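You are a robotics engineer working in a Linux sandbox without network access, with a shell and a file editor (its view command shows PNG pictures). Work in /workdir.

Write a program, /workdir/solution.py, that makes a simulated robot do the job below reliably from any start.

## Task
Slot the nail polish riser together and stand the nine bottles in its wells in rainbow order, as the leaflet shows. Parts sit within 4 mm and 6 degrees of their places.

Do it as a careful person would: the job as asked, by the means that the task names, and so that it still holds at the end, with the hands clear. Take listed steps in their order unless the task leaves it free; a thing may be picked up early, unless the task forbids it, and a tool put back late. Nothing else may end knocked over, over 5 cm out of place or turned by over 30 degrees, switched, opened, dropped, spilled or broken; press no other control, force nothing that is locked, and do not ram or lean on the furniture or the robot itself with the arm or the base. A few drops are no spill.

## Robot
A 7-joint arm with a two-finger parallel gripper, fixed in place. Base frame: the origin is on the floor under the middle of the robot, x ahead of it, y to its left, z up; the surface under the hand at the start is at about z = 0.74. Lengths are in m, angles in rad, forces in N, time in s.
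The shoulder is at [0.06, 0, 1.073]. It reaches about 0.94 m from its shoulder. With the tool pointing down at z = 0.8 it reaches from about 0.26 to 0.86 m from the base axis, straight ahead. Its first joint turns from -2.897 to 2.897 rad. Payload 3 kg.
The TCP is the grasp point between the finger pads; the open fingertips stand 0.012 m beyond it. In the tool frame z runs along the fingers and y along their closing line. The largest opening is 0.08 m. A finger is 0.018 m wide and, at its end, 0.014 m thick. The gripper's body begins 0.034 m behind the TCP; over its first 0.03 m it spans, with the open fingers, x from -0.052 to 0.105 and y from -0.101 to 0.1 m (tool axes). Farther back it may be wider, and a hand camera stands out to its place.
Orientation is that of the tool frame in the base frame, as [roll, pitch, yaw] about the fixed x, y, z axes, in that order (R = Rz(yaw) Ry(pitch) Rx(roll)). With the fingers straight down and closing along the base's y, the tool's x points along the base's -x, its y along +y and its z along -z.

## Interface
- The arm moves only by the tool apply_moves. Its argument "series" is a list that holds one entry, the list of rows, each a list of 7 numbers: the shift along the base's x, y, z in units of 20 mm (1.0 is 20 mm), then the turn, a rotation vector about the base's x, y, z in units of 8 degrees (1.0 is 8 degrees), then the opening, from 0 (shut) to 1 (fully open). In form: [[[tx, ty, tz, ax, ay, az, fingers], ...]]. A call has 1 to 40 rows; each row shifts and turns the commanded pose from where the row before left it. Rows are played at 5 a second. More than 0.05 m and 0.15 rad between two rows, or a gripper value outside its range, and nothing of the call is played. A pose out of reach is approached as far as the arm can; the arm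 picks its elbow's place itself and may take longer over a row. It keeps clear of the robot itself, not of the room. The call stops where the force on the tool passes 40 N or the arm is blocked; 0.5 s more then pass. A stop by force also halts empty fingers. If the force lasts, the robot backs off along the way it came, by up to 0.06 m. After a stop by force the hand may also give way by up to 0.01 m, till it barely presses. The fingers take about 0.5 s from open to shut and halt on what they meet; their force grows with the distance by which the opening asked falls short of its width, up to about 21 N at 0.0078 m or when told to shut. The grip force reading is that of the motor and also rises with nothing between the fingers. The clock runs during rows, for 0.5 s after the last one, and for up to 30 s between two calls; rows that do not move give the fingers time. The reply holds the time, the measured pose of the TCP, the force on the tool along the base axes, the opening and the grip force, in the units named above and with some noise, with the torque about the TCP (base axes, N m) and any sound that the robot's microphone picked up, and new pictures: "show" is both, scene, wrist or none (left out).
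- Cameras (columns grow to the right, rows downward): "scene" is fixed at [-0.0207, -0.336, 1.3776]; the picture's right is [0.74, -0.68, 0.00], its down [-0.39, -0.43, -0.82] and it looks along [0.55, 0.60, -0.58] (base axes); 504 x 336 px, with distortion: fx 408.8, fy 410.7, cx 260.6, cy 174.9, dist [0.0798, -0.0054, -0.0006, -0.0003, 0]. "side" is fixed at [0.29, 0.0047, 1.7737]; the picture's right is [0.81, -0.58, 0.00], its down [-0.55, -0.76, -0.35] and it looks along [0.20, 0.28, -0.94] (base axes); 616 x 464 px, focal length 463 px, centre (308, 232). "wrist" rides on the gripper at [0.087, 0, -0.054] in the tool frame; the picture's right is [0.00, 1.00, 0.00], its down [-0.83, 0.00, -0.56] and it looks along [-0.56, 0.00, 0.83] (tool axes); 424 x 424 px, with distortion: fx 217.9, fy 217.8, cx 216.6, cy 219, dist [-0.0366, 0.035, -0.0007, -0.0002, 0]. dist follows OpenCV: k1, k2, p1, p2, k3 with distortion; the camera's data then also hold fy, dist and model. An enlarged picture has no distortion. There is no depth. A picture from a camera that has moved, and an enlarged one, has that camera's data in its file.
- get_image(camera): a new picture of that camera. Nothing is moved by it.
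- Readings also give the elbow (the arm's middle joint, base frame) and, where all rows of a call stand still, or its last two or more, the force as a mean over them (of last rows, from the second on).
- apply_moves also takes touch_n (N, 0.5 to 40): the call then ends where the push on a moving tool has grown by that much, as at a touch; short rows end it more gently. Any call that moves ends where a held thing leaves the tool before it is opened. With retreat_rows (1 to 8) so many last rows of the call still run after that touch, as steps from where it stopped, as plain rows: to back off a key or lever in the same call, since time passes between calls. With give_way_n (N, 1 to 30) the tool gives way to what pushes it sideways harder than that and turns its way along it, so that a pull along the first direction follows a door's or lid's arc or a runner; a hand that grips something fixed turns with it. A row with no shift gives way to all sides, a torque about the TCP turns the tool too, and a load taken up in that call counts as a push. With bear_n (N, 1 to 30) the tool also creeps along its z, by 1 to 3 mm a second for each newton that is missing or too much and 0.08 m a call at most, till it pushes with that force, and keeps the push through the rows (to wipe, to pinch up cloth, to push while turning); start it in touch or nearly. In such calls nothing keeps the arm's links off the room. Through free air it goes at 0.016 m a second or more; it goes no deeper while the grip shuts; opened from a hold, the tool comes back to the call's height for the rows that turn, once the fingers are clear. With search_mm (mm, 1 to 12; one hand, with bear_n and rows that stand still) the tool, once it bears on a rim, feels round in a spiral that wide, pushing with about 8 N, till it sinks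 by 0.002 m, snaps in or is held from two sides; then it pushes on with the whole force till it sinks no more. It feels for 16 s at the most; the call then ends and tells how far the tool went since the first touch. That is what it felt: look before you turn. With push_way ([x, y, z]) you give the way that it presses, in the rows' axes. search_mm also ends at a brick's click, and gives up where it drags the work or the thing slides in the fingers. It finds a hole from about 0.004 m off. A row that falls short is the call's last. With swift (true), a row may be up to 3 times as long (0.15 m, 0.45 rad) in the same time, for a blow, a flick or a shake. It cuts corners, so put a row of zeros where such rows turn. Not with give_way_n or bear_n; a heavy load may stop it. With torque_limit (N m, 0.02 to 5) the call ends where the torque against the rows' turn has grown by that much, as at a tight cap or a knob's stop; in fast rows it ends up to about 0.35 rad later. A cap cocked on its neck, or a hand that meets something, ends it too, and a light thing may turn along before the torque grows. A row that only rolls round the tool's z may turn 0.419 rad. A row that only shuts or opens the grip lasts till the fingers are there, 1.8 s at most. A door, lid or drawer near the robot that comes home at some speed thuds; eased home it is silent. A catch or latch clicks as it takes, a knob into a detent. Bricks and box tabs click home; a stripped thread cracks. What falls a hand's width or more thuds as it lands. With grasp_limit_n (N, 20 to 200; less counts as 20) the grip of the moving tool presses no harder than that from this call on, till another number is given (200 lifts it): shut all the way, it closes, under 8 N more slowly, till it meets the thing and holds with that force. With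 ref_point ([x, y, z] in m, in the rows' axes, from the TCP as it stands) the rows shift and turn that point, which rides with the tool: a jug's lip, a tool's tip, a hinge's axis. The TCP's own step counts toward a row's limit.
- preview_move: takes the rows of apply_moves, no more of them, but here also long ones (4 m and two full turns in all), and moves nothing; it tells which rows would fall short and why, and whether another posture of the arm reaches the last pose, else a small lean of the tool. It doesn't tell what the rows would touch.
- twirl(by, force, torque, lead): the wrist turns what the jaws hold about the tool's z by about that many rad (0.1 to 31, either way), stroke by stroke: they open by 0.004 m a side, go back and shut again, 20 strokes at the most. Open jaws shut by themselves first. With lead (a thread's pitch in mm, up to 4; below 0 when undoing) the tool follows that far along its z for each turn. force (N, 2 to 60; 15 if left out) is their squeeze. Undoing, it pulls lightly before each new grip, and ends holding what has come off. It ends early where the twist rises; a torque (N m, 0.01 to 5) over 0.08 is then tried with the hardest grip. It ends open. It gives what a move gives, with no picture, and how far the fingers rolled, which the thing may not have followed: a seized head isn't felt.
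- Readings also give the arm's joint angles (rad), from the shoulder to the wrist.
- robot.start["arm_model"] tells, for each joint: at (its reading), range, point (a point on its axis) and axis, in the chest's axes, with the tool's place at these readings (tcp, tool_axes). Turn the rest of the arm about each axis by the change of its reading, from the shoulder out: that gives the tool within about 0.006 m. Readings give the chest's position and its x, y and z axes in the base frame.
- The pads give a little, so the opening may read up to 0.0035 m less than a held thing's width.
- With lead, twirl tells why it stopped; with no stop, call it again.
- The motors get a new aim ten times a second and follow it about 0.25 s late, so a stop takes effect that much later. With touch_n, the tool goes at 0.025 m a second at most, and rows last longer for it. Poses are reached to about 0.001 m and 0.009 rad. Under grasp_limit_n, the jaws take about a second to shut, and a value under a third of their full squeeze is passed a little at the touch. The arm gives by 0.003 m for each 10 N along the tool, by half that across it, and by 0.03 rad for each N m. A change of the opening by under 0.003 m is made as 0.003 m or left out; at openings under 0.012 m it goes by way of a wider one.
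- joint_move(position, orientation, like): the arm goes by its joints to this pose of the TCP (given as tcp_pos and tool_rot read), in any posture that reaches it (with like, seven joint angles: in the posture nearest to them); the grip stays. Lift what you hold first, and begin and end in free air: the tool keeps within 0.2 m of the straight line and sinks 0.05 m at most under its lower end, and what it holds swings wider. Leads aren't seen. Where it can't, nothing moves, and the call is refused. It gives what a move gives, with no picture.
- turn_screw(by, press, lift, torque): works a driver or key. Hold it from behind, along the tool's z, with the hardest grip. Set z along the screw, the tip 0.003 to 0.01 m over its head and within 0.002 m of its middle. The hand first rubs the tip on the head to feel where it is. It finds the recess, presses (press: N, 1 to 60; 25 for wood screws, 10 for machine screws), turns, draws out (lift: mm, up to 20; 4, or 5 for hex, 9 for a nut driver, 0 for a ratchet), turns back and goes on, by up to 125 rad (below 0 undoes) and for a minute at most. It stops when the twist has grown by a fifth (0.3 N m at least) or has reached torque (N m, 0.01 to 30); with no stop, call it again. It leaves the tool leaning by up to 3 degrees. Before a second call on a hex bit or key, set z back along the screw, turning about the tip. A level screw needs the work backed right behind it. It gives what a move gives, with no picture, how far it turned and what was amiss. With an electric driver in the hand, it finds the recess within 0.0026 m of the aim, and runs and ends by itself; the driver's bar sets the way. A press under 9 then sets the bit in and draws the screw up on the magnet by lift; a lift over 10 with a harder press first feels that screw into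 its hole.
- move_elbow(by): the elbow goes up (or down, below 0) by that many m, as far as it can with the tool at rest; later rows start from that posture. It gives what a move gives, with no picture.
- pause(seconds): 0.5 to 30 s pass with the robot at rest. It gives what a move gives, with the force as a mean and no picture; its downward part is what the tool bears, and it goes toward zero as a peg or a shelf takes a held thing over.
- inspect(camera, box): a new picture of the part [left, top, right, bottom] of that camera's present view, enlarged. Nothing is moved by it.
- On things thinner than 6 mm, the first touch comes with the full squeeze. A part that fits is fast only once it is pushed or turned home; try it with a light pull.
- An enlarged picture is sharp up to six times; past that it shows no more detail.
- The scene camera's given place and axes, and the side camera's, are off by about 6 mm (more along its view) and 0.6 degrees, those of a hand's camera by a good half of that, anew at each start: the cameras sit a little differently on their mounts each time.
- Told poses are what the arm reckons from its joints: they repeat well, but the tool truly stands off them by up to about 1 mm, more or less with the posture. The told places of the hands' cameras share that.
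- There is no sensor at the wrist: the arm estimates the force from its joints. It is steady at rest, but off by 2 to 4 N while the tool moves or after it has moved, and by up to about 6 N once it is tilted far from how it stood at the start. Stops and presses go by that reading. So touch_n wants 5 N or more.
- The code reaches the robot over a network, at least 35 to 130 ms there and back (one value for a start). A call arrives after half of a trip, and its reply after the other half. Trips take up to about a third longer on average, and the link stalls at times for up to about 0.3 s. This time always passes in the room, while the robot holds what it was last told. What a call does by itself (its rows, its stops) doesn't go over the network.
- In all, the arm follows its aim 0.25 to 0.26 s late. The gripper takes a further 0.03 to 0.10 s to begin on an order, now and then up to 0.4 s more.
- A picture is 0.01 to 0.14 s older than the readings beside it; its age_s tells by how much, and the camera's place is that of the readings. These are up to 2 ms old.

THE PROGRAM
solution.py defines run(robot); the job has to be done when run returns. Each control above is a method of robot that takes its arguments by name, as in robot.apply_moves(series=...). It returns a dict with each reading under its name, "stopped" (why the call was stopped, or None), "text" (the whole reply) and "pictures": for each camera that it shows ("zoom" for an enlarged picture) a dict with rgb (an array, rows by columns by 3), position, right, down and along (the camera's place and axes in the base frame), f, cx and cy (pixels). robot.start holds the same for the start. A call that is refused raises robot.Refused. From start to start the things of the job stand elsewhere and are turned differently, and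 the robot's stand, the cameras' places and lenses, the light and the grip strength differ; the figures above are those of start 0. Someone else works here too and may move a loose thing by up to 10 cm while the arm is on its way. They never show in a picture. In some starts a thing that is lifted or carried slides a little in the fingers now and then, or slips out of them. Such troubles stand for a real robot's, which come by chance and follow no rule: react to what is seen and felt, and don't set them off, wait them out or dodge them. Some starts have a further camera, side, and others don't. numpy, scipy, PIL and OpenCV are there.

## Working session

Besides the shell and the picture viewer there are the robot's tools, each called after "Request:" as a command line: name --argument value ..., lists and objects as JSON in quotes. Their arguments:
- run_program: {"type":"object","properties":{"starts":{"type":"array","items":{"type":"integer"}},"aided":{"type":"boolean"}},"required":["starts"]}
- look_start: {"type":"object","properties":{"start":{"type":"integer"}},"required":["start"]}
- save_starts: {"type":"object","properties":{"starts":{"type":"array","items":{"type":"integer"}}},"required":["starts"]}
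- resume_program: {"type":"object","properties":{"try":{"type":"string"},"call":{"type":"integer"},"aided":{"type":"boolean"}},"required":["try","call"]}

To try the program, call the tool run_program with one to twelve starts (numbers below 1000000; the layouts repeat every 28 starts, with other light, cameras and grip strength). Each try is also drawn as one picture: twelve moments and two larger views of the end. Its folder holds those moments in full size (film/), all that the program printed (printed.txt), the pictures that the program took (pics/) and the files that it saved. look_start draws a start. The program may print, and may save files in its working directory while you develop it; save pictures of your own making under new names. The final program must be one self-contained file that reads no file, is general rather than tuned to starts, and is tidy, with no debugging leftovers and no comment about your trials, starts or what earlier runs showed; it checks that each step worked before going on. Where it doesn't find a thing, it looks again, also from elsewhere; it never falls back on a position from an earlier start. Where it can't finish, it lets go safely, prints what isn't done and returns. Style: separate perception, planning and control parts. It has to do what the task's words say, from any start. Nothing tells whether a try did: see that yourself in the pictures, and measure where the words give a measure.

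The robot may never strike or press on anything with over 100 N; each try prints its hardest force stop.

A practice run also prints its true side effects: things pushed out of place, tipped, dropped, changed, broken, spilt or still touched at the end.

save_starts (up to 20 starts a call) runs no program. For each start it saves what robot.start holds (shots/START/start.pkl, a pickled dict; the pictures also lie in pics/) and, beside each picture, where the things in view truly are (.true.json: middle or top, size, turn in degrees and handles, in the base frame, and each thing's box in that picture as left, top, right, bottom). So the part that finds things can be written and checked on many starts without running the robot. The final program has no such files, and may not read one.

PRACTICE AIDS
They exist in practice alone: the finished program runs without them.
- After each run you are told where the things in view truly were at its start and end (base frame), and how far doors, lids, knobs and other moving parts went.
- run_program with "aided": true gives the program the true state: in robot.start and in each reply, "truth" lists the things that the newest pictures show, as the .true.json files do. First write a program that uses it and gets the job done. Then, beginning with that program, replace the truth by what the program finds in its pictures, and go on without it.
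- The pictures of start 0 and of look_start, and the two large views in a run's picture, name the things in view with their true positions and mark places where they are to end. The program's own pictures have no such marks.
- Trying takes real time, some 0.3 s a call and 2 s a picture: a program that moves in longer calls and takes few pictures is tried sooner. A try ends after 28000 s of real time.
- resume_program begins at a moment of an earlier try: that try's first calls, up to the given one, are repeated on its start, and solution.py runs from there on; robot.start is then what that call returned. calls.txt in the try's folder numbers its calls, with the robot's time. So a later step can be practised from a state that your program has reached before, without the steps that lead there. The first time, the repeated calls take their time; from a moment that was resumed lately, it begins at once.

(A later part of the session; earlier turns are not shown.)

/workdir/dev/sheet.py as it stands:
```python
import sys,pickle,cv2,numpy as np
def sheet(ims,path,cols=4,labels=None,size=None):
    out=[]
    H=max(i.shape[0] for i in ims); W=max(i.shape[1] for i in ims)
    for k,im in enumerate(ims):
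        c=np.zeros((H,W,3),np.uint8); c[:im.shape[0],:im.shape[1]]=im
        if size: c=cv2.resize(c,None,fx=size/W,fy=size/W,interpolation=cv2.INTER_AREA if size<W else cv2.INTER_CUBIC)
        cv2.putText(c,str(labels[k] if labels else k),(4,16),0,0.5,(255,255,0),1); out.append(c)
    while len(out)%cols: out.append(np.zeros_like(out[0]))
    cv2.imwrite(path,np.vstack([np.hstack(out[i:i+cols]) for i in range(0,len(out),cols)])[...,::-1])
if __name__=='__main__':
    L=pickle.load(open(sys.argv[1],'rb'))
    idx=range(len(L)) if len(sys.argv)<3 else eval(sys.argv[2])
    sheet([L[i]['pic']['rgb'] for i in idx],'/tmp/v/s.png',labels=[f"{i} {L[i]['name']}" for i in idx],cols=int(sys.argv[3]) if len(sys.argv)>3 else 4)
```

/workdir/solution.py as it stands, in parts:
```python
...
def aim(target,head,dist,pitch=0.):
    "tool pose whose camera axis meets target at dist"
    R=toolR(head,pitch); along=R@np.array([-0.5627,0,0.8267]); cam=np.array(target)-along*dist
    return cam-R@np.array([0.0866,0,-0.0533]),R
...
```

View /tmp/v/s.png

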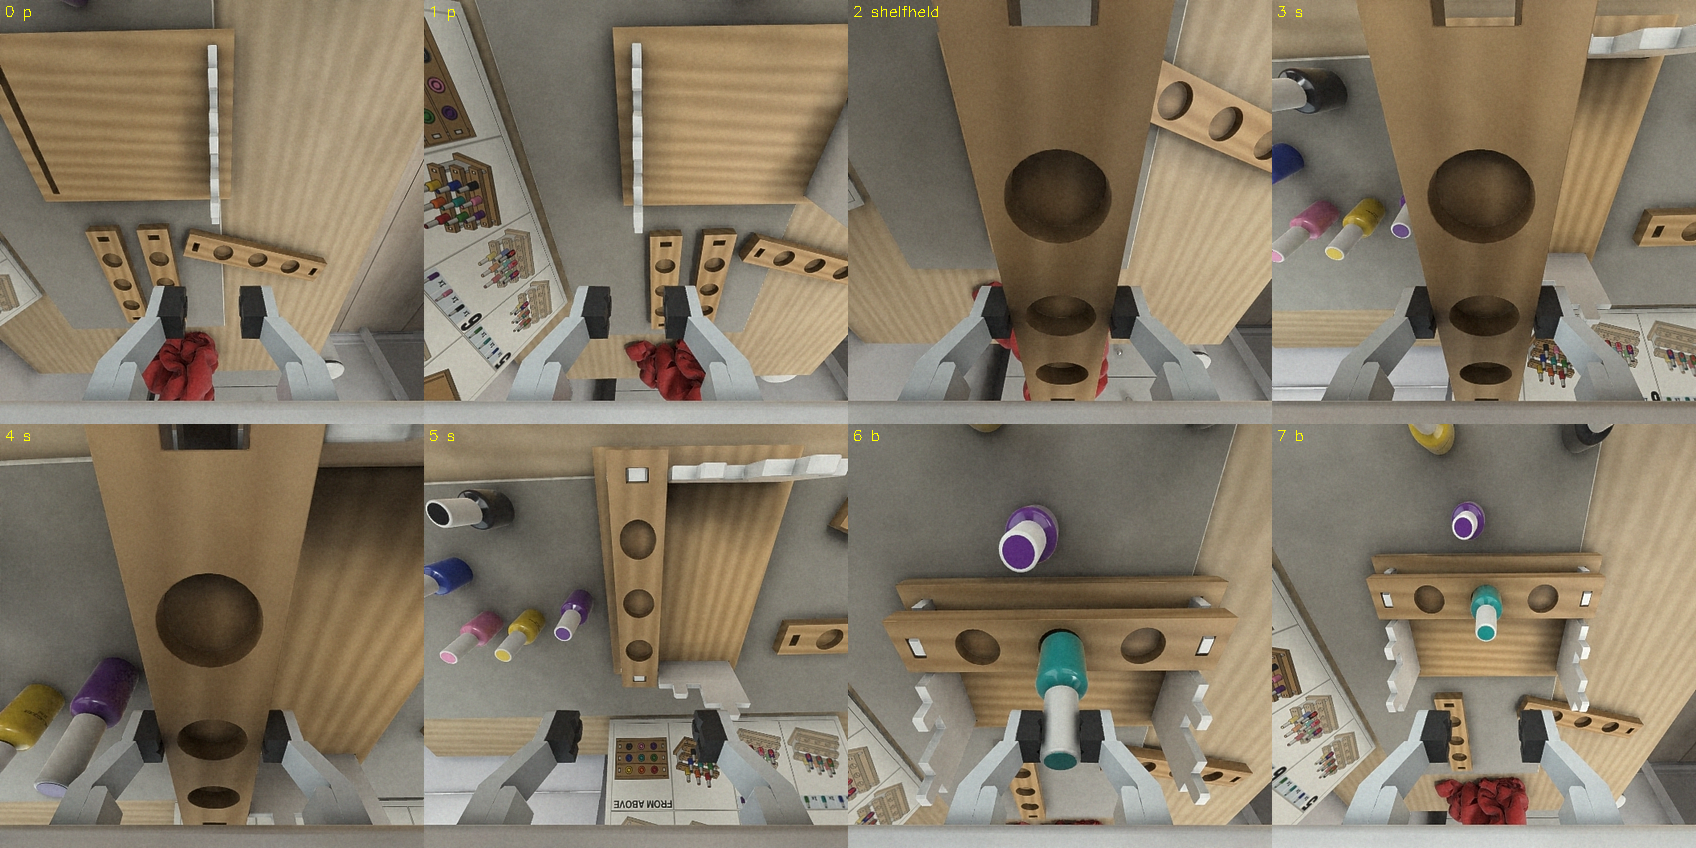

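```bash
mkdir -p /workdir/src; cd /workdir; cat > src/10_geometry.py <<'E'
"""Slots the nail polish riser together and stands the bottles in it in rainbow order.

The file has five parts: geometry (poses and shapes), perception (pictures to poses),
planning (reach, clearance, grips, free places), control (the arm) and the job itself.
Lengths are in metres, angles in radians, and poses are 4 x 4 matrices in the base frame.
"""
import itertools
from dataclasses import dataclass, field

import cv2
import numpy as np
from scipy.ndimage import gaussian_filter1d
from scipy.optimize import least_squares, linear_sum_assignment
from scipy.spatial.transform import Rotation

# ======================================================================================
# Geometry
# ======================================================================================

MM = 0.001
DEG = np.pi / 180
UP = np.array([0.0, 0.0, 1.0])

TABLE_Z = 0.74
FELT_HALF = np.array([450, 175, 4]) * MM
BOARD = 16 * MM                     # thickness of the base and of a shelf
SLOT_X = 105 * MM                   # slots and mortises lie this far from the middle
SLOT_DEPTH = 10 * MM
WELL_DEPTH = 10 * MM
WELL_X = np.array([-60, 0, 60]) * MM
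STEP_Y = np.array([-50, 0, 50]) * MM
TREAD_Z = np.array([24, 54, 84]) * MM
TAB_HEIGHT = 16 * MM
BOTTLE_HEIGHT = 78 * MM
BOTTLE_RADIUS = 15 * MM
HOLDER_FLOOR = 5 * MM

# The leaflet's rows from the top step down, each from left to right as seen from the front.
RAINBOW = (("red", "orange", "yellow"), ("green", "teal", "blue"), ("purple", "pink", "black"))
COLOURS = sum(RAINBOW, ())


def pose_of(position=(0, 0, 0), turn=(0, 0, 0)):
    """The pose with this position and this rotation vector."""
    pose = np.eye(4)
    pose[:3, :3] = Rotation.from_rotvec(turn).as_matrix()
    pose[:3, 3] = position
    return pose


def frame_of(position, x, y, z):
    """The pose with this position and, as nearly as can be, these axes."""
    u, _, vt = np.linalg.svd(np.column_stack([x, y, z]))
    pose = pose_of(position)
    pose[:3, :3] = u @ vt
    return pose


def flat_pose(x, y, z, yaw):
    return pose_of((x, y, z), (0, 0, yaw))


def inverse(pose):
    result = np.eye(4)
    result[:3, :3] = pose[:3, :3].T
    result[:3, 3] = -pose[:3, :3].T @ pose[:3, 3]
    return result


def moved(pose, points):
    return np.asarray(points) @ pose[:3, :3].T + pose[:3, 3]


def shifted(pose, shift):
    return pose_of(shift) @ pose


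def turn_of(rotation):
    return Rotation.from_matrix(rotation[:3, :3]).as_rotvec()


def yaw_of(vector):
    return np.arctan2(vector[1], vector[0])


def tilt_of(pose):
    return np.arccos(np.clip(pose[2, 2], -1, 1))


def wrapped(angle, middle=0.0):
    return (angle - middle + np.pi) % (2 * np.pi) - np.pi + middle


def unit(vectors):
    vectors = np.asarray(vectors, float)
    return vectors / np.maximum(np.linalg.norm(vectors, axis=-1, keepdims=True), 1e-12)


def distance(a, b):
    """How far apart the origins of two poses are."""
    return np.linalg.norm(a[:3, 3] - b[:3, 3])


def axis_pose(foot, axis):
    """A pose at `foot` whose z runs along `axis`."""
    hinge = np.cross(UP, axis)
    return pose_of(foot, unit(hinge) * np.arctan2(np.linalg.norm(hinge), axis[2]))


def tool_pose(position, heading, pitch=0.0, roll=0.0):
    """A pose of the hand, fingers down. Its camera looks toward `heading`; `pitch` leans it that way."""
    pose = pose_of(position)
    pose[:3, :3] = Rotation.from_euler("xyz", [roll, pitch, heading]).as_matrix() @ np.diag([-1.0, 1.0, -1.0])
    return pose


def tool_angles(pose):
    """Heading, pitch and roll of a pose of the hand; the heading is unwrapped to suit the wrist's range."""
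    roll, pitch, heading = Rotation.from_matrix(pose[:3, :3] @ np.diag([-1.0, 1.0, -1.0])).as_euler("xyz")
    return np.array([wrapped(heading, yaw_of(pose[:3, 3]) + 45 * DEG), pitch, roll])


class Solid:
    """A convex body given by its faces, with its corners and with points spread over its skin."""

    def __init__(self, normals, corners, skin):
        self.normals, self.corners, self.skin = normals, corners, skin
        self.offsets = (corners @ normals.T).max(0)

    def gap(self, points):
        """Each point's distance from the body (a little less near corners), negative inside it."""
        return (points @ self.normals.T - self.offsets).max(-1)

    def blocks(self, eye, points, margin):
        """Which lines of sight from `eye` to `points` cross the body grown by `margin`."""
        room = self.offsets + margin - self.normals @ eye
        rate = (points - eye) @ self.normals.T
        reach = room / np.where(np.abs(rate) < 1e-12, 1e-12, rate)
        enter = np.where(rate < -1e-12, reach, 0.0).max(1)
        leave = np.where(rate >= -1e-12, reach, 1.0).min(1)
        return np.maximum(enter, 0.0) < np.minimum(leave, 1.0)


def box(xs, ys, zs, spacing=6):
    """A box between these bounds (mm)."""
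    ticks = [np.linspace(a, b, int(np.ceil(abs(b - a) / spacing)) + 1) for a, b in (xs, ys, zs)]
    grid = np.stack(np.meshgrid(*ticks, indexing="ij"), -1)
    on_skin = np.ones(grid.shape[:3], bool)
    on_skin[1:-1, 1:-1, 1:-1] = False
    corners = np.array(list(itertools.product(xs, ys, zs))) * MM
    return Solid(np.vstack([np.eye(3), -np.eye(3)]), corners, grid[on_skin] * MM)


def spokes(count):
    angles = np.arange(count) * 2 * np.pi / count
    return np.column_stack([np.cos(angles), np.sin(angles), np.zeros(count)])


def cylinder(radius, bottom, top):
    """An upright cylinder (mm)."""
    heights = np.linspace(bottom, top, int((top - bottom) / 6) + 2)
    rings = [(spokes(16) * radius + UP * z) * MM for z in heights]
    skin = np.vstack(rings + [[UP * bottom * MM, UP * top * MM]])
    return Solid(np.vstack([spokes(16), UP, -UP]), np.vstack([rings[0], rings[-1]]), skin)


# An edge sample is a row of: point, tangent, the normals of the two faces that meet there, and two flags.
POINT, TANGENT, FACE, FLANK, CREASE, BRIGHT = slice(0, 3), slice(3, 6), slice(6, 9), slice(9, 12), 12, 13


def edge_samples(points, tangents, face, flank, crease=True, bright=False):
    """`crease`: the edge shows also where both faces are seen. `bright`: the face is lighter than the flank."""
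    rows = np.zeros((len(points), 14))
    rows[:, POINT] = np.asarray(points) * MM
    rows[:, TANGENT], rows[:, FACE], rows[:, FLANK] = unit(tangents), unit(face), unit(flank)
    rows[:, CREASE], rows[:, BRIGHT] = crease, bright
    return rows


def line_edge(a, b, face, flank, spacing, **flags):
    a, b = np.array(a, float), np.array(b, float)
    length = np.linalg.norm(b - a)
    inset = min(2.0, 0.25 * length) / length
    steps = np.linspace(inset, 1 - inset, max(3, int(length / spacing)))
    return edge_samples(a + np.outer(steps, b - a), b - a, face, flank, **flags)


def rectangle_edges(x, half_x, half_y, z, spacing, hole=False):
    """The rim of a level rectangle (mm), or of a rectangular hole, which is dark inside."""
    corners = [(x + i * half_x, j * half_y, z) for i, j in ((-1, -1), (1, -1), (1, 1), (-1, 1))]
    rows = []
    for a, b in zip(corners, corners[1:] + corners[:1]):
        outward = np.cross(np.subtract(b, a), UP)
        rows.append(line_edge(a, b, UP, -outward if hole else outward, spacing, bright=hole))
    return np.vstack(rows)


def ring_edges(x, radius, z, face, flank, count, **flags):
    """A level circle (mm); `face` and `flank` are normals given as (outward, upward)."""
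    out = spokes(count)
    return edge_samples(out * radius + (x, 0, z), np.cross(UP, out),
                        out * face[0] + UP * face[1], out * flank[0] + UP * flank[1], **flags)


def panel_edges():
    outline = [(75, 0), (-75, 0)]
    for y, z in zip(STEP_Y / MM, TREAD_Z / MM):
        outline += [(y - 25, z), (y - 8, z), (y - 8, z + 15.3), (y + 8, z + 15.3), (y + 8, z), (y + 25, z)]
    outline = np.array([(0, y, z) for y, z in outline], float)
    across = np.array([4.0, 0, 0])
    normals = unit(np.cross(across, np.roll(outline, -1, 0) - outline))
    rows = []
    for i, (a, b) in enumerate(zip(outline, np.roll(outline, -1, 0))):
        rows += [line_edge(a + s * across, b + s * across, normals[i], s * across, 5) for s in (-1, 1)]
        rows.append(line_edge(a - across, a + across, normals[i], normals[i - 1], 2))
    return np.vstack(rows)


def bottle_edges():
    profile = np.array([(0, 0), (13.5, 0), (15, 1.5), (15, 35), (13.6, 39), (10.5, 42), (7, 43.5),
                        (7, 45), (9.2, 45), (8.4, 77), (7.6, 78), (0, 78)])
    steps = np.diff(profile, axis=0)
    normals = np.column_stack([steps[:, 1], -steps[:, 0]])
    rows = [ring_edges(0, *profile[i], normals[i], normals[i - 1], 40, crease=False) for i in (1, 2, 3, 4, 5, 9, 10)]
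    rows.append(ring_edges(0, *profile[8], normals[8], normals[7], 28))
    rows.append(ring_edges(0, 6.5, 78, (0, 1), (-0.1, 1), 28, bright=True))
    facets = spokes(96)
    for i in (2, 8):
        for before, out, after in zip(facets[0::2], facets[1::2], np.roll(facets, -2, 0)[0::2]):
            a, b = (out * r + UP * z for r, z in profile[i:i + 2])
            sides = [side * normals[i, 0] + UP * normals[i, 1] for side in (before, after)]
            rows.append(line_edge(a, b, *sides, 3, crease=False))
    return np.vstack(rows)


class Shape:
    """What a kind of thing is made of: solids for clearance and sight lines, edges for fitting."""

    def __init__(self, solids, edges=()):
        self.solids = solids
        self.edges = np.vstack(edges) if len(edges) else None
        self.corners = np.vstack([solid.corners for solid in solids])
        self.skin = np.vstack([solid.skin for solid in solids])
        self.middle = (self.corners.min(0) + self.corners.max(0)) / 2
        self.radius = np.linalg.norm(self.corners - self.middle, axis=1).max()


# Every part's origin is the middle of its underside. A panel's steps rise toward its +y.
BASE = Shape([box((-125, 125), (-87, 87), (0, 16))],
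             [rectangle_edges(0, 125, 87, 16, 7)]
             + [rectangle_edges(x, 4.5, 75.6, 16, 6, hole=True) for x in (-105, 105)])
SHELF = Shape([box((-120, 120), (-23, 23), (0, 16))],
              [rectangle_edges(0, 120, 23, 16, 6)]
              + [rectangle_edges(x, 4.75, 8.75, 16, 3, hole=True) for x in (-105, 105)]
              + [ring_edges(x, 16.05, 16, (0, 1), (-1, 0), 28, bright=True) for x in WELL_X / MM])
PANEL = Shape([box((-4, 4), (y - 25, y + 25), (0, z)) for y, z in zip(STEP_Y / MM, TREAD_Z / MM)]
              + [box((-4, 4), (y - 8, y + 8), (z, z + 15.3)) for y, z in zip(STEP_Y / MM, TREAD_Z / MM)],
              [panel_edges()])
BOTTLE = Shape([cylinder(15, 1, 36), cylinder(11, 0, 41), cylinder(8.4, 41, 77.5)], [bottle_edges()])
HOLDER = Shape([box((-40, 40), (-50, 50), (0, 16))], [rectangle_edges(0, 40, 50, 16, 5)])
FELT = Shape([box((-450, 450), (-175, 175), (0, 8), 100)], [rectangle_edges(0, 450, 175, 8, 15)])


def hand_solids(opening):
    """The fingers at this opening, then the hand's body, its camera and the wrist, in the tool frame."""
    inner = opening / MM / 2
    fingers = [box(xs, sorted((side * inner, side * (inner + thickness))), zs, 50)
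               for side in (-1, 1)
               for xs, thickness, zs in (((-9, 9), 14.5, (-8, 12)), ((-10, 10), 21, (-19, -8)),
                                         ((-11, 11), 28, (-36, -19)))]
    return fingers + [box((-22, 22), (-101, 101), (-55, -34), 50), box((-33, 33), (-104, 104), (-135, -55), 50),
                      box((-53, -22), (-30, 30), (-135, -44), 50), box((66, 106), (-20, 20), (-80, -34), 50),
                      box((22, 90), (-12, 12), (-135, -55), 50), box((-62, 62), (-62, 62), (-290, -135), 50)]


@dataclass(eq=False)
class Thing:
    """A part or an obstacle, and where it is believed to be."""
    name: str
    shape: Shape
    pose: np.ndarray
    place: np.ndarray = field(default=None)     # once it is fitted: its pose in the riser's frame

    @property
    def middle(self):
        return moved(self.pose, self.shape.middle)

    def at(self, pose):
        return Thing(self.name, self.shape, pose)
E
cat > /tmp/felt.py <<'E'
exec(open('/workdir/src/10_geometry.py').read())
exec(open('/workdir/src/20_views.py').read())
import pickle,json,time,sys,glob
sys.path.insert(0,'/workdir/dev')
from sheet import sheet
ims=[]
for s in sorted(int(d.split('/')[-1]) for d in glob.glob('/workdir/shots/*')):
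    st=pickle.load(open(f'/workdir/shots/{s}/start.pkl','rb'))
    T=[t for c in ['side','scene','wrist'] for t in json.load(open(f'/workdir/shots/{s}/pics/000_{c}.true.json'))['things']]
    pans={tuple(t['centre']):t for t in T if 'stepped' in t['name']}; yaw=np.radians(list(pans.values())[0]['yaw']); c=np.mean(list(pans),0)
    true=moved(flat_pose(*c,yaw),[-0.385,0.093,0])
    t0=time.time(); v=View(st['pictures']['scene']); pose,score=find_felt([v])
    print(s,'score %.2f'%score,((pose[:2,3]-true[:2])*1e3).round(0),round(wrapped(yaw_of(pose[:3,0])-yaw)/DEG,1),'%.1fs'%(time.time()-t0))
E
cat > src/20_views.py <<'E'


# ======================================================================================
# Perception
# ======================================================================================

def ramp(values, low, high):
    """0 at `low`, 1 at `high`, linear between and level beyond."""
    return np.clip((values - low) / (high - low), 0, 1).astype(np.float32)


def sample(image, pixels, outside=0.0):
    """The image's values at these (column, row) positions, interpolated."""
    flat = np.asarray(pixels, np.float32).reshape(-1, 2)
    padded = np.zeros((-(-len(flat) // 1024) * 1024 + 1024, 2), np.float32)
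    padded[:len(flat)] = flat
    values = cv2.remap(image, padded.reshape(-1, 1024, 2), None, cv2.INTER_LINEAR,
                       borderMode=cv2.BORDER_CONSTANT, borderValue=(outside,) * 4)
    return values.reshape(len(padded), -1)[:len(flat)].reshape(pixels.shape[:-1] + image.shape[2:])


class View:
    """A picture with its camera, and with the hand and its load where the camera rides on the hand."""

    def __init__(self, picture, mount=None, tool=None, opening=0.08, load=None):
        rgb = np.asarray(picture["rgb"])
        self.f, self.centre = picture["f"], np.array([picture["cx"], picture["cy"]])
        self.size = np.array(rgb.shape[1::-1])
        if picture.get("dist") is not None:
            lens = np.array([[self.f, 0, self.centre[0]], [0, picture.get("fy", self.f), self.centre[1]], [0, 0, 1]])
            pinhole = np.array([[self.f, 0, self.centre[0]], [0, self.f, self.centre[1]], [0, 0, 1]])
            rgb = cv2.undistort(rgb, lens, np.asarray(picture["dist"], float), None, pinhole)
        self.rgb = rgb
        self.image = cv2.GaussianBlur(rgb.astype(np.float32), (0, 0), 0.6)
        self.told = frame_of(picture["position"], picture["right"], picture["down"], picture["along"])
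        self.mount = np.eye(4) if mount is None else mount
        self.tool = tool
        self.free = np.ones(rgb.shape[:2], np.float32)
        self.clear = self.free
        if tool is not None:
            hand = hand_solids(opening)
            self.free = 1 - self.cover([moved(tool, solid.corners) for solid in hand[:7]], 2 * MM)
            carried = [] if load is None else [moved(load.pose, solid.corners) for solid in load.shape.solids]
            self.clear = self.free * (1 - self.cover(carried, 2 * MM))
        self.cache = {}

    @property
    def pose(self):
        return self.told @ self.mount

    @property
    def eye(self):
        return self.pose[:3, 3]

    def project(self, points):
        """Pixel positions of points; those behind the camera come out far off the picture."""
        local = moved(inverse(self.pose), points)
        pixels = self.f * local[..., :2] / np.maximum(local[..., 2:], 1e-3) + self.centre
        return np.where(local[..., 2:] > 1e-3, np.clip(pixels, -2e4, 2e4), -2e4)

    def cover(self, hulls, margin):
        """A mask of the pixels that convex bodies with these corners take up."""
        mask = np.zeros(self.rgb.shape[:2], np.uint8)
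        for corners in hulls:
            grown = corners + margin * unit(corners - corners.mean(0))
            if (moved(inverse(self.pose), grown)[:, 2] > 2e-3).all():
                cv2.fillConvexPoly(mask, cv2.convexHull(np.round(self.project(grown)).astype(np.int32)), 1)
        return mask.astype(np.float32)


class Grid:
    """A level raster over part of the table, for pictures redrawn as seen from straight above."""

    def __init__(self, frame, xs, ys, cell):
        self.frame, self.cell = frame, cell
        self.xs, self.ys = np.arange(*xs, cell), np.arange(*ys, cell)

    def points(self, z):
        xs, ys = np.meshgrid(self.xs, self.ys)
        points = moved(self.frame, np.stack([xs, ys, np.zeros_like(xs)], -1))
        points[..., 2] = z
        return points

    def redraw(self, view, image, z):
        """The image on the level z, and a mask of the cells that it shows."""
        pixels = view.project(self.points(z))
        return sample(image, pixels), (sample(view.clear, pixels) > 0.99).astype(np.float32)

    def pose(self, row, column, z, yaw):
        pose = self.frame @ flat_pose(self.xs[column], self.ys[row], 0, yaw)
        pose[2, 3] = z
        return pose

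    def gather(self, image, offsets, yaw):
        """For each cell, the image at these offsets from it, turned by `yaw`: one layer for each offset."""
        steps = np.round(moved(flat_pose(0, 0, 0, yaw), offsets)[:, :2] / self.cell).astype(int)
        pad = np.abs(steps).max()
        padded = np.pad(image, pad)
        height, width = image.shape
        return [padded[pad + dy:pad + dy + height, pad + dx:pad + dx + width] for dx, dy in steps]


def warmth(image):
    """How much redder than blue each pixel is: high for wood, near zero for felt."""
    return (image[..., 0] - image[..., 2]) / (image.sum(-1) + 30)


def find_felt(views):
    """The felt board, as the grey rectangle with wood around it: its pose, +y away from the robot, and a score."""
    grid = Grid(np.eye(4), (-0.8, 1.5), (-1.4, 1.4), 10 * MM)
    total, count = 0, 0
    for view in views:
        image, shown = grid.redraw(view, cv2.GaussianBlur(warmth(view.image), (0, 0), 1.0), TABLE_Z + 4 * MM)
        total, count = total + image * shown, count + shown
    warm, shown = total / np.maximum(count, 1), (count > 0).astype(np.float32)
    rim = FELT.edges[::2]
    inner, outer = rim[:, POINT] - 15 * MM * rim[:, FLANK], rim[:, POINT] + 15 * MM * rim[:, FLANK]
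    near = np.linalg.norm(grid.points(0)[..., :2], axis=-1) < 1.0
    best = (-1, None)
    for yaw in np.arange(0, 180, 1.5) * DEG:
        layers = zip(*(grid.gather(image, offsets, yaw) for image in (warm, shown) for offsets in (inner, outer)))
        score = near * sum(np.clip((wood - felt) / 0.06, -1, 1) * a * b for felt, wood, a, b in layers) / len(rim)
        if score.max() > best[0]:
            best = (score.max(), grid.pose(*np.unravel_index(score.argmax(), score.shape), TABLE_Z, yaw))
    score, pose = best
    return (pose if pose[:2, 1] @ pose[:2, 3] > 0 else pose @ flat_pose(0, 0, 0, np.pi)), score
E
python3 /tmp/felt.py
```

```text
0 score 0.61 [-10.  10.] 1.5 2.2s
1 score 0.53 [10. 40.] -0.0 2.3s
2 score 0.63 [20.  0.] -0.0 2.3s
3 score 0.69 [20.  0.] -0.0 2.5s
4 score 0.70 [-20.  10.] -0.0 2.3s
5 score 0.54 [ 0. 10.] -0.0 2.5s
6 score 0.44 [ 0. 10.] 1.5 2.3s
7 score 0.58 [30. 10.] -6.0 2.2s
8 score 0.67 [ 10. -10.] -0.0 2.3s
9 score 0.54 [22. 23.] -4.5 2.3s
10 score 0.66 [0. 0.] -0.0 2.3s
11 score 0.64 [2. 3.] 1.5 2.2s
12 score 0.68 [-8. -6.] -0.0 2.2s
13 score 0.68 [-28.  14.] -0.0 2.6s
14 score 0.51 [-10.  10.] -0.0 2.2s
15 score 0.66 [-10.   0.] -0.0 2.1s
16 score 0.59 [0. 0.] -0.0 2.2s
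17 score 0.59 [14.  8.] 0.0 2.1s
18 score 0.51 [ 8. -8.] 1.5 2.2s
19 score 0.65 [20.  0.] 1.5 2.2s
20 score 0.61 [-13. -12.] 1.5 2.3s
21 score 0.64 [0. 0.] -0.0 2.2s
22 score 0.51 [  0. -20.] 1.5 2.2s
23 score 0.68 [-9.  4.] -0.0 2.3s
24 score 0.65 [0. 0.] 1.5 2.3s
25 score 0.73 [ 0. 10.] -0.0 2.0s
26 score 0.76 [  0. -10.] -0.0 2.1s
27 score 0.56 [-22.   7.] 1.5 2.1s
```

```bash
cd /workdir; cat > src/40_reach.py <<'E'


# ======================================================================================
# Planning
# ======================================================================================

class Reach:
    """The arm's kinematics with the elbow up, to tell which poses it reaches with room to spare."""

    def __init__(self, start):
        model = start["arm_model"]
        chest = frame_of(start["chest position"], *start["chest axes"])
        self.at = np.array(model["at"])
        self.points = moved(chest, model["point"])
        self.axes = unit(model["axis"]) @ chest[:3, :3].T
        self.tool = chest @ frame_of(model["tcp"], *model["tool_axes"])
        self.low, self.high = np.array(model["range"]).T
        self.low += (0.2, 0.15, 0, 0.55, 0.3, 0.75, 0.08)
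        self.high -= (0.2, 0.15, 0, 0.08, 0.3, 0.2, 0.08)

    def forward(self, joints):
        """For each row of joint angles: the tool's pose, and every joint's place and axis."""
        chain = np.tile(np.eye(4), (len(joints), 1, 1))
        points, axes = [], []
        for point, axis, angles in zip(self.points, self.axes, (joints - self.at).T):
            points.append(chain[:, :3, :3] @ point + chain[:, :3, 3])
            axes.append(chain[:, :3, :3] @ axis)
            step = np.tile(np.eye(4), (len(joints), 1, 1))
            step[:, :3, :3] = Rotation.from_rotvec(np.outer(angles, axis)).as_matrix()
            step[:, :3, 3] = point - step[:, :3, :3] @ point
            chain = chain @ step
        return chain @ self.tool, np.stack(points, 1), np.stack(axes, 1)

    def solve(self, poses):
        """For each pose: the least spare joint travel (below zero if out of reach), and the joints' places."""
        poses = np.array(poses)
        bearings = np.arctan2(poses[:, 1, 3], poses[:, 0, 3])
        joints = np.tile([0, 0.3, 0, 1.9, 0, 1.1, 0.0], (len(poses), 1))
        joints[:, 0] = bearings
        joints[:, 6] = bearings - np.array([tool_angles(pose)[0] for pose in poses])
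        free = [0, 1, 3, 4, 5, 6]
        for _ in range(30):
            tools, points, axes = self.forward(joints)
            turns = Rotation.from_matrix(poses[:, :3, :3] @ tools[:, :3, :3].transpose(0, 2, 1)).as_rotvec()
            errors = np.hstack([poses[:, :3, 3] - tools[:, :3, 3], 0.3 * turns])
            if np.abs(errors).max() < 1 * MM:
                break
            rates = np.concatenate([np.cross(axes, tools[:, None, :3, 3] - points), 0.3 * axes], -1)[:, free]
            steps = np.linalg.solve(rates @ rates.transpose(0, 2, 1) + 3e-4 * np.eye(6), rates @ errors[..., None])
            joints[:, free] += np.clip(steps[..., 0], -0.35, 0.35)
        spare = np.minimum(joints - self.low, self.high - joints).min(1)
        return np.where(np.abs(errors).max(1) < 3 * MM, spare, -1.0), points
E
cat > src/60_control.py <<'E'


# ======================================================================================
# Control
# ======================================================================================

def poses_between(a, b, stride, swing):
    """Poses from after `a` to `b`, at most `stride` and about `swing` apart, turning within the wrist's range."""
    start, end = tool_angles(a), tool_angles(b)
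    count = int(max(1, np.ceil(distance(a, b) / stride), np.ceil(np.abs(end - start).sum() / swing)))
    return [tool_pose(a[:3, 3] + t * (b[:3, 3] - a[:3, 3]), *(start + t * (end - start)))
            for t in np.arange(1, count + 1) / count]


class Arm:
    """Moves the hand, works the fingers and takes pictures."""

    def __init__(self, robot):
        self.robot = robot
        self.note(robot.start)
        self.aim = self.pose
        self.opening = 0.08
        picture = robot.start["pictures"]["wrist"]
        self.camera = inverse(self.pose) @ View(picture).told
        self.frame_size = np.array(picture["rgb"].shape[1::-1])
        self.lens = picture["f"], np.array([picture["cx"], picture["cy"]])
        self.mount = np.eye(4)

    def note(self, reply):
        self.pose = pose_of(reply["tcp_pos"], Rotation.from_euler("xyz", reply["tool_rot"]).as_rotvec())
        self.width = reply["width"]
        self.joints = np.array(reply["joint angles"])

    def play(self, poses, **options):
        """Runs through these poses, one to a row. Returns why the arm stopped early, or None."""
        for first in range(0, len(poses), 40):
            rows = []
            for pose in poses[first:first + 40]:
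                shift = (pose[:3, 3] - self.aim[:3, 3]) / (20 * MM)
                turn = turn_of(pose[:3, :3] @ self.aim[:3, :3].T) / (8 * DEG)
                rows.append([*map(float, shift), *map(float, turn), float(self.opening / 0.08)])
                self.aim = pose
            reply = self.robot.apply_moves(series=[rows], **options)
            self.note(reply)
            if reply["stopped"] or distance(self.pose, self.aim) > 6 * MM:
                self.aim = self.pose
                return reply["stopped"] or "fell short"
        return None

    def follow(self, waypoints, stride=40 * MM, **options):
        """Goes through the waypoints in straight lines and comes to rest at the last."""
        poses = [self.aim]
        for waypoint in waypoints:
            poses += poses_between(poses[-1], waypoint, stride, 0.13)
        return self.play(poses[1:] + poses[-1:], **options)

    def set_fingers(self, opening):
        self.opening = opening
        self.play([self.aim] * 3)

    def look(self, zoom=1.0, toward=None, load=None):
        """A picture from the hand's camera, enlarged about the point `toward` as far as its frame allows."""
        f, middle = self.lens
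        if toward is not None:
            local = moved(inverse(self.pose @ self.camera), toward)
            middle = middle + f * local[:2] / local[2]
        half = self.frame_size / 2 / zoom
        middle = np.clip(middle, half, self.frame_size - half)
        corners = [float(v) for v in (*(middle - half), *(middle + half))]
        picture = self.robot.inspect(camera="wrist", box=corners)["pictures"]["zoom"]
        tool = View(picture).told @ inverse(self.camera)
        return View(picture, self.mount, tool, self.width, load and load(tool))
E
cat > dev/collect.py <<'E'

def run(robot):
    import pickle
    arm=Arm(robot); reach=Reach(robot.start); log=[]
    orig=robot.inspect
    truth={}
    class R:
        def __getattr__(s,k): return getattr(robot,k)
        def inspect(s,**k):
            r=orig(**k); s.last=r; return r
    arm.robot=R()
    def shot(name,zoom=1.):
        v=arm.look(zoom); r=arm.robot.last
        log.append(dict(name=name,pic=r['pictures']['zoom'],tool=v.tool,width=arm.width,truth=r['truth'],q=arm.joints))
        for t in r['truth']['things'] if isinstance(r['truth'],dict) else r['truth']: truth[(t['name'],tuple(np.round(t['centre'],2)))]=t
    def view(name,target,dist,heading,pitches,zoom=1.):
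        c=[]
        for p in pitches:
            T=tool_pose((0,0,0),heading,p); cam=T@arm.camera
            T[:3,3]=target-cam[:3,2]*dist-cam[:3,3]; c.append(T)
        sp,_=reach.solve(c); ok=np.flatnonzero(sp>0)
        if not len(ok): print(name,'unreachable'); return
        st=arm.follow([c[ok[0]]]); 
        if st: print(name,st)
        shot(name,zoom)
    felt,_=find_felt([View(robot.start['pictures']['scene'])])
    arm.follow([shifted(arm.aim,UP*(1.1-arm.aim[2,3]))])
    xs=[-0.3,0,0.3]; xs=xs if moved(inverse(felt),arm.pose[:3,3])[0]<0 else xs[::-1]
    for x in xs:
        t=moved(felt,[x,-0.12,0.008]); view('survey',t,0.46,yaw_of(t),[0.4,0.3,0.2,0.1,0,-0.1])
    B=np.array([t['centre'] for k,t in truth.items() if k[0]=='riser base'][0])+[0,0,.008]; az=yaw_of(B)
    for h,p in [(-80,0.1),(0,0.45),(0,-0.1),(90,0.3),(170,0.2)]:
        view('cal',B,0.34,az+h*DEG,[p,p-0.15,p+0.15,p-0.3,p+0.3],1.8)
    C=np.mean([t['centre'] for k,t in truth.items() if k[0]=='polish bottle'],0); az=yaw_of(C)
    for h,p in [(90,0.05),(0,0.45),(0,0.),(-80,0.05)]:
        view('bottles',C,0.36,az+h*DEG,[p,p+0.15,p-0.15,p+0.3],1.5)
    P=np.mean([t['centre'] for k,t in truth.items() if k[0]=='stepped side panel'],0); az=yaw_of(felt[:3,1]); az=wrapped(az,yaw_of(P))
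    view('panels',P,0.27,az,[0.3,0.15,0],2.)
    view('panels',P,0.27,az+50*DEG,[0.1,0,-0.1],2.)
    pickle.dump(dict(log=log,felt=felt,truth=list(truth.values()),camera=arm.camera,start=robot.start),open('log.pkl','wb'))
E
cat src/10_geometry.py src/20_views.py src/40_reach.py src/60_control.py dev/collect.py > solution.py
```

```text
(no output)
```

Request:
run_program --starts '[0,14,17,18]' --aided true

```text
start 0: the program ran to its end; ended at 47 s after 29 calls; force stops 0; side effects: none; picture: runs/008_start0/film.png
truly, at the start (base frame, m): riser base middle [0.606, 0.251, 0.756], turned 173.0 degrees; stepped side panel middle [0.567, -0.121, 0.803], turned -90.0 degrees; stepped side panel middle [0.567, -0.169, 0.803], turned -90.0 degrees; riser shelf middle [0.444, 0.522, 0.754], turned -46.0 degrees; riser shelf middle [0.588, 0.52, 0.756], turned -90.0 degrees; riser shelf middle [0.693, 0.495, 0.756], turned -83.0 degrees; polish bottle middle [0.582, 0.012, 0.787], turned -7.0 degrees; polish bottle middle [0.618, -0.065, 0.787], turned 116.0 degrees; polish bottle middle [0.518, 0.016, 0.787], turned -48.0 degrees; polish bottle middle [0.643, 0.064, 0.787], turned 34.0 degrees; polish bottle middle [0.363, 0.127, 0.779], turned 13.0 degrees; polish bottle middle [0.405, -0.026, 0.779], turned 70.0 degrees; polish bottle middle [0.521, -0.073, 0.787], turned 105.0 degrees; polish bottle middle [0.392, 0.037, 0.779], turned 112.0 degrees; polish bottle middle [0.629, 0.006, 0.787], turned -90.0 degrees; beige felt board middle [0.66, 0.24, 0.744], turned -90.0 degrees
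truly, at the end (base frame, m): riser base middle [0.606, 0.251, 0.756], turned 173.0 degrees; stepped side panel middle [0.567, -0.121, 0.803], turned -90.0 degrees; stepped side panel middle [0.567, -0.169, 0.803], turned -90.0 degrees; riser shelf middle [0.444, 0.522, 0.754], turned -46.0 degrees; riser shelf middle [0.588, 0.52, 0.756], turned -90.0 degrees; riser shelf middle [0.693, 0.495, 0.756], turned -83.0 degrees; polish bottle middle [0.582, 0.012, 0.787], turned -7.0 degrees; polish bottle middle [0.618, -0.065, 0.787], turned 116.0 degrees; polish bottle middle [0.518, 0.016, 0.787], turned -48.0 degrees; polish bottle middle [0.643, 0.064, 0.787], turned 34.0 degrees; polish bottle middle [0.363, 0.127, 0.779], turned 13.0 degrees; polish bottle middle [0.405, -0.026, 0.779], turned 70.0 degrees; polish bottle middle [0.521, -0.073, 0.787], turned 105.0 degrees; polish bottle middle [0.392, 0.037, 0.779], turned 112.0 degrees; polish bottle middle [0.629, 0.006, 0.787], turned -90.0 degrees; panel holder middle [0.577, -0.145, 0.756], turned -90.0 degrees

start 14: the program ran to its end; ended at 46 s after 29 calls; force stops 0; side effects: none; picture: runs/008_start14/film.png
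truly, at the start (base frame, m): riser base middle [0.586, 0.259, 0.756], turned 169.0 degrees; stepped side panel middle [0.567, -0.071, 0.803], turned -90.0 degrees; stepped side panel middle [0.567, -0.119, 0.803], turned -90.0 degrees; riser shelf middle [0.511, 0.57, 0.756], turned -90.0 degrees; riser shelf middle [0.588, 0.57, 0.756], turned -90.0 degrees; riser shelf middle [0.665, 0.57, 0.756], turned -90.0 degrees; polish bottle middle [0.519, -0.008, 0.787], turned 28.0 degrees; polish bottle middle [0.629, -0.006, 0.787], turned -90.0 degrees; polish bottle middle [0.505, 0.118, 0.787], turned -90.0 degrees; polish bottle middle [0.567, -0.006, 0.787], turned -90.0 degrees; polish bottle middle [0.405, 0.052, 0.781], turned 77.0 degrees; polish bottle middle [0.443, 0.053, 0.778], turned 162.0 degrees; polish bottle middle [0.567, 0.118, 0.787], turned -90.0 degrees; polish bottle middle [0.379, 0.177, 0.779], turned -172.0 degrees; polish bottle middle [0.629, 0.056, 0.787], turned -90.0 degrees
truly, at the end (base frame, m): riser base middle [0.586, 0.259, 0.756], turned 169.0 degrees; stepped side panel middle [0.567, -0.071, 0.803], turned -90.0 degrees; stepped side panel middle [0.567, -0.119, 0.803], turned -90.0 degrees; riser shelf middle [0.511, 0.57, 0.756], turned -90.0 degrees; riser shelf middle [0.588, 0.57, 0.756], turned -90.0 degrees; riser shelf middle [0.665, 0.57, 0.756], turned -90.0 degrees; polish bottle middle [0.519, -0.008, 0.787], turned 28.0 degrees; polish bottle middle [0.629, -0.006, 0.787], turned -90.0 degrees; polish bottle middle [0.505, 0.118, 0.787], turned -90.0 degrees; polish bottle middle [0.567, -0.006, 0.787], turned -90.0 degrees; polish bottle middle [0.405, 0.052, 0.781], turned 77.0 degrees; polish bottle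 middle [0.443, 0.053, 0.778], turned 162.0 degrees; polish bottle middle [0.567, 0.118, 0.787], turned -90.0 degrees; polish bottle middle [0.379, 0.177, 0.779], turned -172.0 degrees; polish bottle middle [0.629, 0.056, 0.787], turned -90.0 degrees; panel holder middle [0.577, -0.095, 0.756], turned -90.0 degrees

start 17: the program ran to its end; ended at 45 s after 29 calls; force stops 0; side effects: none; picture: runs/008_start17/film.png
truly, at the start (base frame, m): riser base middle [0.584, -0.376, 0.756], turned 133.0 degrees; stepped side panel middle [0.245, -0.557, 0.803], turned -135.0 degrees; stepped side panel middle [0.211, -0.591, 0.803], turned -135.0 degrees; riser shelf middle [0.562, -0.008, 0.748], turned -151.0 degrees; riser shelf middle [0.713, -0.119, 0.756], turned -135.0 degrees; riser shelf middle [0.815, -0.172, 0.756], turned 31.0 degrees; polish bottle middle [0.294, -0.501, 0.787], turned -154.0 degrees; polish bottle middle [0.41, -0.469, 0.787], turned -125.0 degrees; polish bottle middle [0.307, -0.407, 0.787], turned -13.0 degrees; polish bottle middle [0.21, -0.284, 0.779], turned -142.0 degrees; polish bottle middle [0.301, -0.281, 0.779], turned -134.0 degrees; polish bottle middle [0.234, -0.348, 0.779], turned 64.0 degrees; polish bottle middle [0.394, -0.324, 0.787], turned 124.0 degrees; polish bottle middle [0.207, -0.404, 0.755], turned -135.0 degrees; polish bottle middle [0.378, -0.511, 0.787], turned -135.0 degrees
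truly, at the end (base frame, m): riser base middle [0.584, -0.376, 0.756], turned 133.0 degrees; stepped side panel middle [0.245, -0.557, 0.803], turned -135.0 degrees; stepped side panel middle [0.211, -0.591, 0.803], turned -135.0 degrees; riser shelf middle [0.562, -0.008, 0.748], turned -151.0 degrees; riser shelf middle [0.713, -0.119, 0.756], turned -135.0 degrees; riser shelf middle [0.815, -0.172, 0.756], turned 31.0 degrees; polish bottle middle [0.294, -0.501, 0.787], turned -154.0 degrees; polish bottle middle [0.41, -0.469, 0.787], turned -125.0 degrees; polish bottle middle [0.307, -0.407, 0.787], turned -13.0 degrees; polish bottle middle [0.21, -0.284, 0.779], turned -142.0 degrees; polish bottle middle [0.301, -0.281, 0.779], turned -134.0 degrees; polish bottle middle [0.234, -0.348, 0.779], turned 64.0 degrees; polish bottle middle [0.394, -0.324, 0.787], turned 124.0 degrees; polish bottle middle [0.207, -0.404, 0.755], turned -135.0 degrees; polish bottle middle [0.378, -0.511, 0.787], turned -135.0 degrees; panel holder middle [0.235, -0.581, 0.756], turned -135.0 degrees

start 18: the program ran to its end; ended at 48 s after 29 calls; force stops 0; side effects: none; picture: runs/008_start18/film.png
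truly, at the start (base frame, m): riser base middle [0.585, -0.108, 0.756], turned 98.0 degrees; stepped side panel middle [0.351, -0.451, 0.803], turned -135.0 degrees; stepped side panel middle [0.317, -0.485, 0.803], turned -135.0 degrees; riser shelf middle [0.76, 0.137, 0.754], turned 1.0 degrees; riser shelf middle [0.873, 0.013, 0.756], turned -142.0 degrees; riser shelf middle [0.933, -0.045, 0.756], turned -138.0 degrees; polish bottle middle [0.371, -0.2, 0.779], turned 124.0 degrees; polish bottle middle [0.441, -0.449, 0.787], turned -135.0 degrees; polish bottle middle [0.4, -0.408, 0.787], turned 152.0 degrees; polish bottle middle [0.403, -0.241, 0.779], turned -138.0 degrees; polish bottle middle [0.506, -0.337, 0.787], turned -149.0 degrees; polish bottle middle [0.308, -0.244, 0.779], turned 66.0 degrees; polish bottle middle [0.472, -0.305, 0.787], turned 48.0 degrees; polish bottle middle [0.393, -0.332, 0.787], turned -89.0 degrees; polish bottle middle [0.458, -0.371, 0.787], turned 58.0 degrees; panel holder middle [0.341, -0.475, 0.756], turned -135.0 degrees
truly, at the end (base frame, m): riser base middle [0.585, -0.108, 0.756], turned 98.0 degrees; stepped side panel middle [0.351, -0.451, 0.803], turned -135.0 degrees; stepped side panel middle [0.317, -0.485, 0.803], turned -135.0 degrees; riser shelf middle [0.76, 0.137, 0.754], turned 1.0 degrees; riser shelf middle [0.873, 0.013, 0.756], turned -142.0 degrees; riser shelf middle [0.933, -0.045, 0.756], turned -138.0 degrees; polish bottle middle [0.371, -0.2, 0.779], turned 124.0 degrees; polish bottle middle [0.441, -0.449, 0.787], turned -135.0 degrees; polish bottle middle [0.4, -0.408, 0.787], turned 152.0 degrees; polish bottle middle [0.403, -0.241, 0.779], turned -138.0 degrees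; polish bottle middle [0.506, -0.337, 0.787], turned -149.0 degrees; polish bottle middle [0.308, -0.244, 0.779], turned 66.0 degrees; polish bottle middle [0.472, -0.305, 0.787], turned 48.0 degrees; polish bottle middle [0.393, -0.332, 0.787], turned -89.0 degrees; polish bottle middle [0.458, -0.371, 0.787], turned 58.0 degrees; panel holder middle [0.341, -0.475, 0.756], turned -135.0 degrees
```

```bash
cd /workdir; cat runs/008*/printed.txt; python3 - <<'E'
import sys,pickle; sys.path.insert(0,'dev')
from sheet import sheet
ims=[];lab=[]
for s in (0,14,18):
    L=pickle.load(open(f'runs/008_start{s}/log.pkl','rb'))['log']
    for i in (0,1,2,3,6,8,9,10,12,13): ims.append(L[i]['pic']['rgb']); lab.append(f"{s}:{i} {L[i]['name']}")
sheet(ims[:20],'/tmp/v/s.png',5,lab,size=360)
print(L[0]['truth'] if not isinstance(L[0]['truth'],list) else L[0]['truth'][0])
E
```

```text
{'name': 'riser base', 'centre': [0.585, -0.108, 0.756], 'size': [0.25, 0.174, 0.016], 'yaw': 98.0, 'tilt': 0, 'foot_top_z': [0.748, 0.764]}
```

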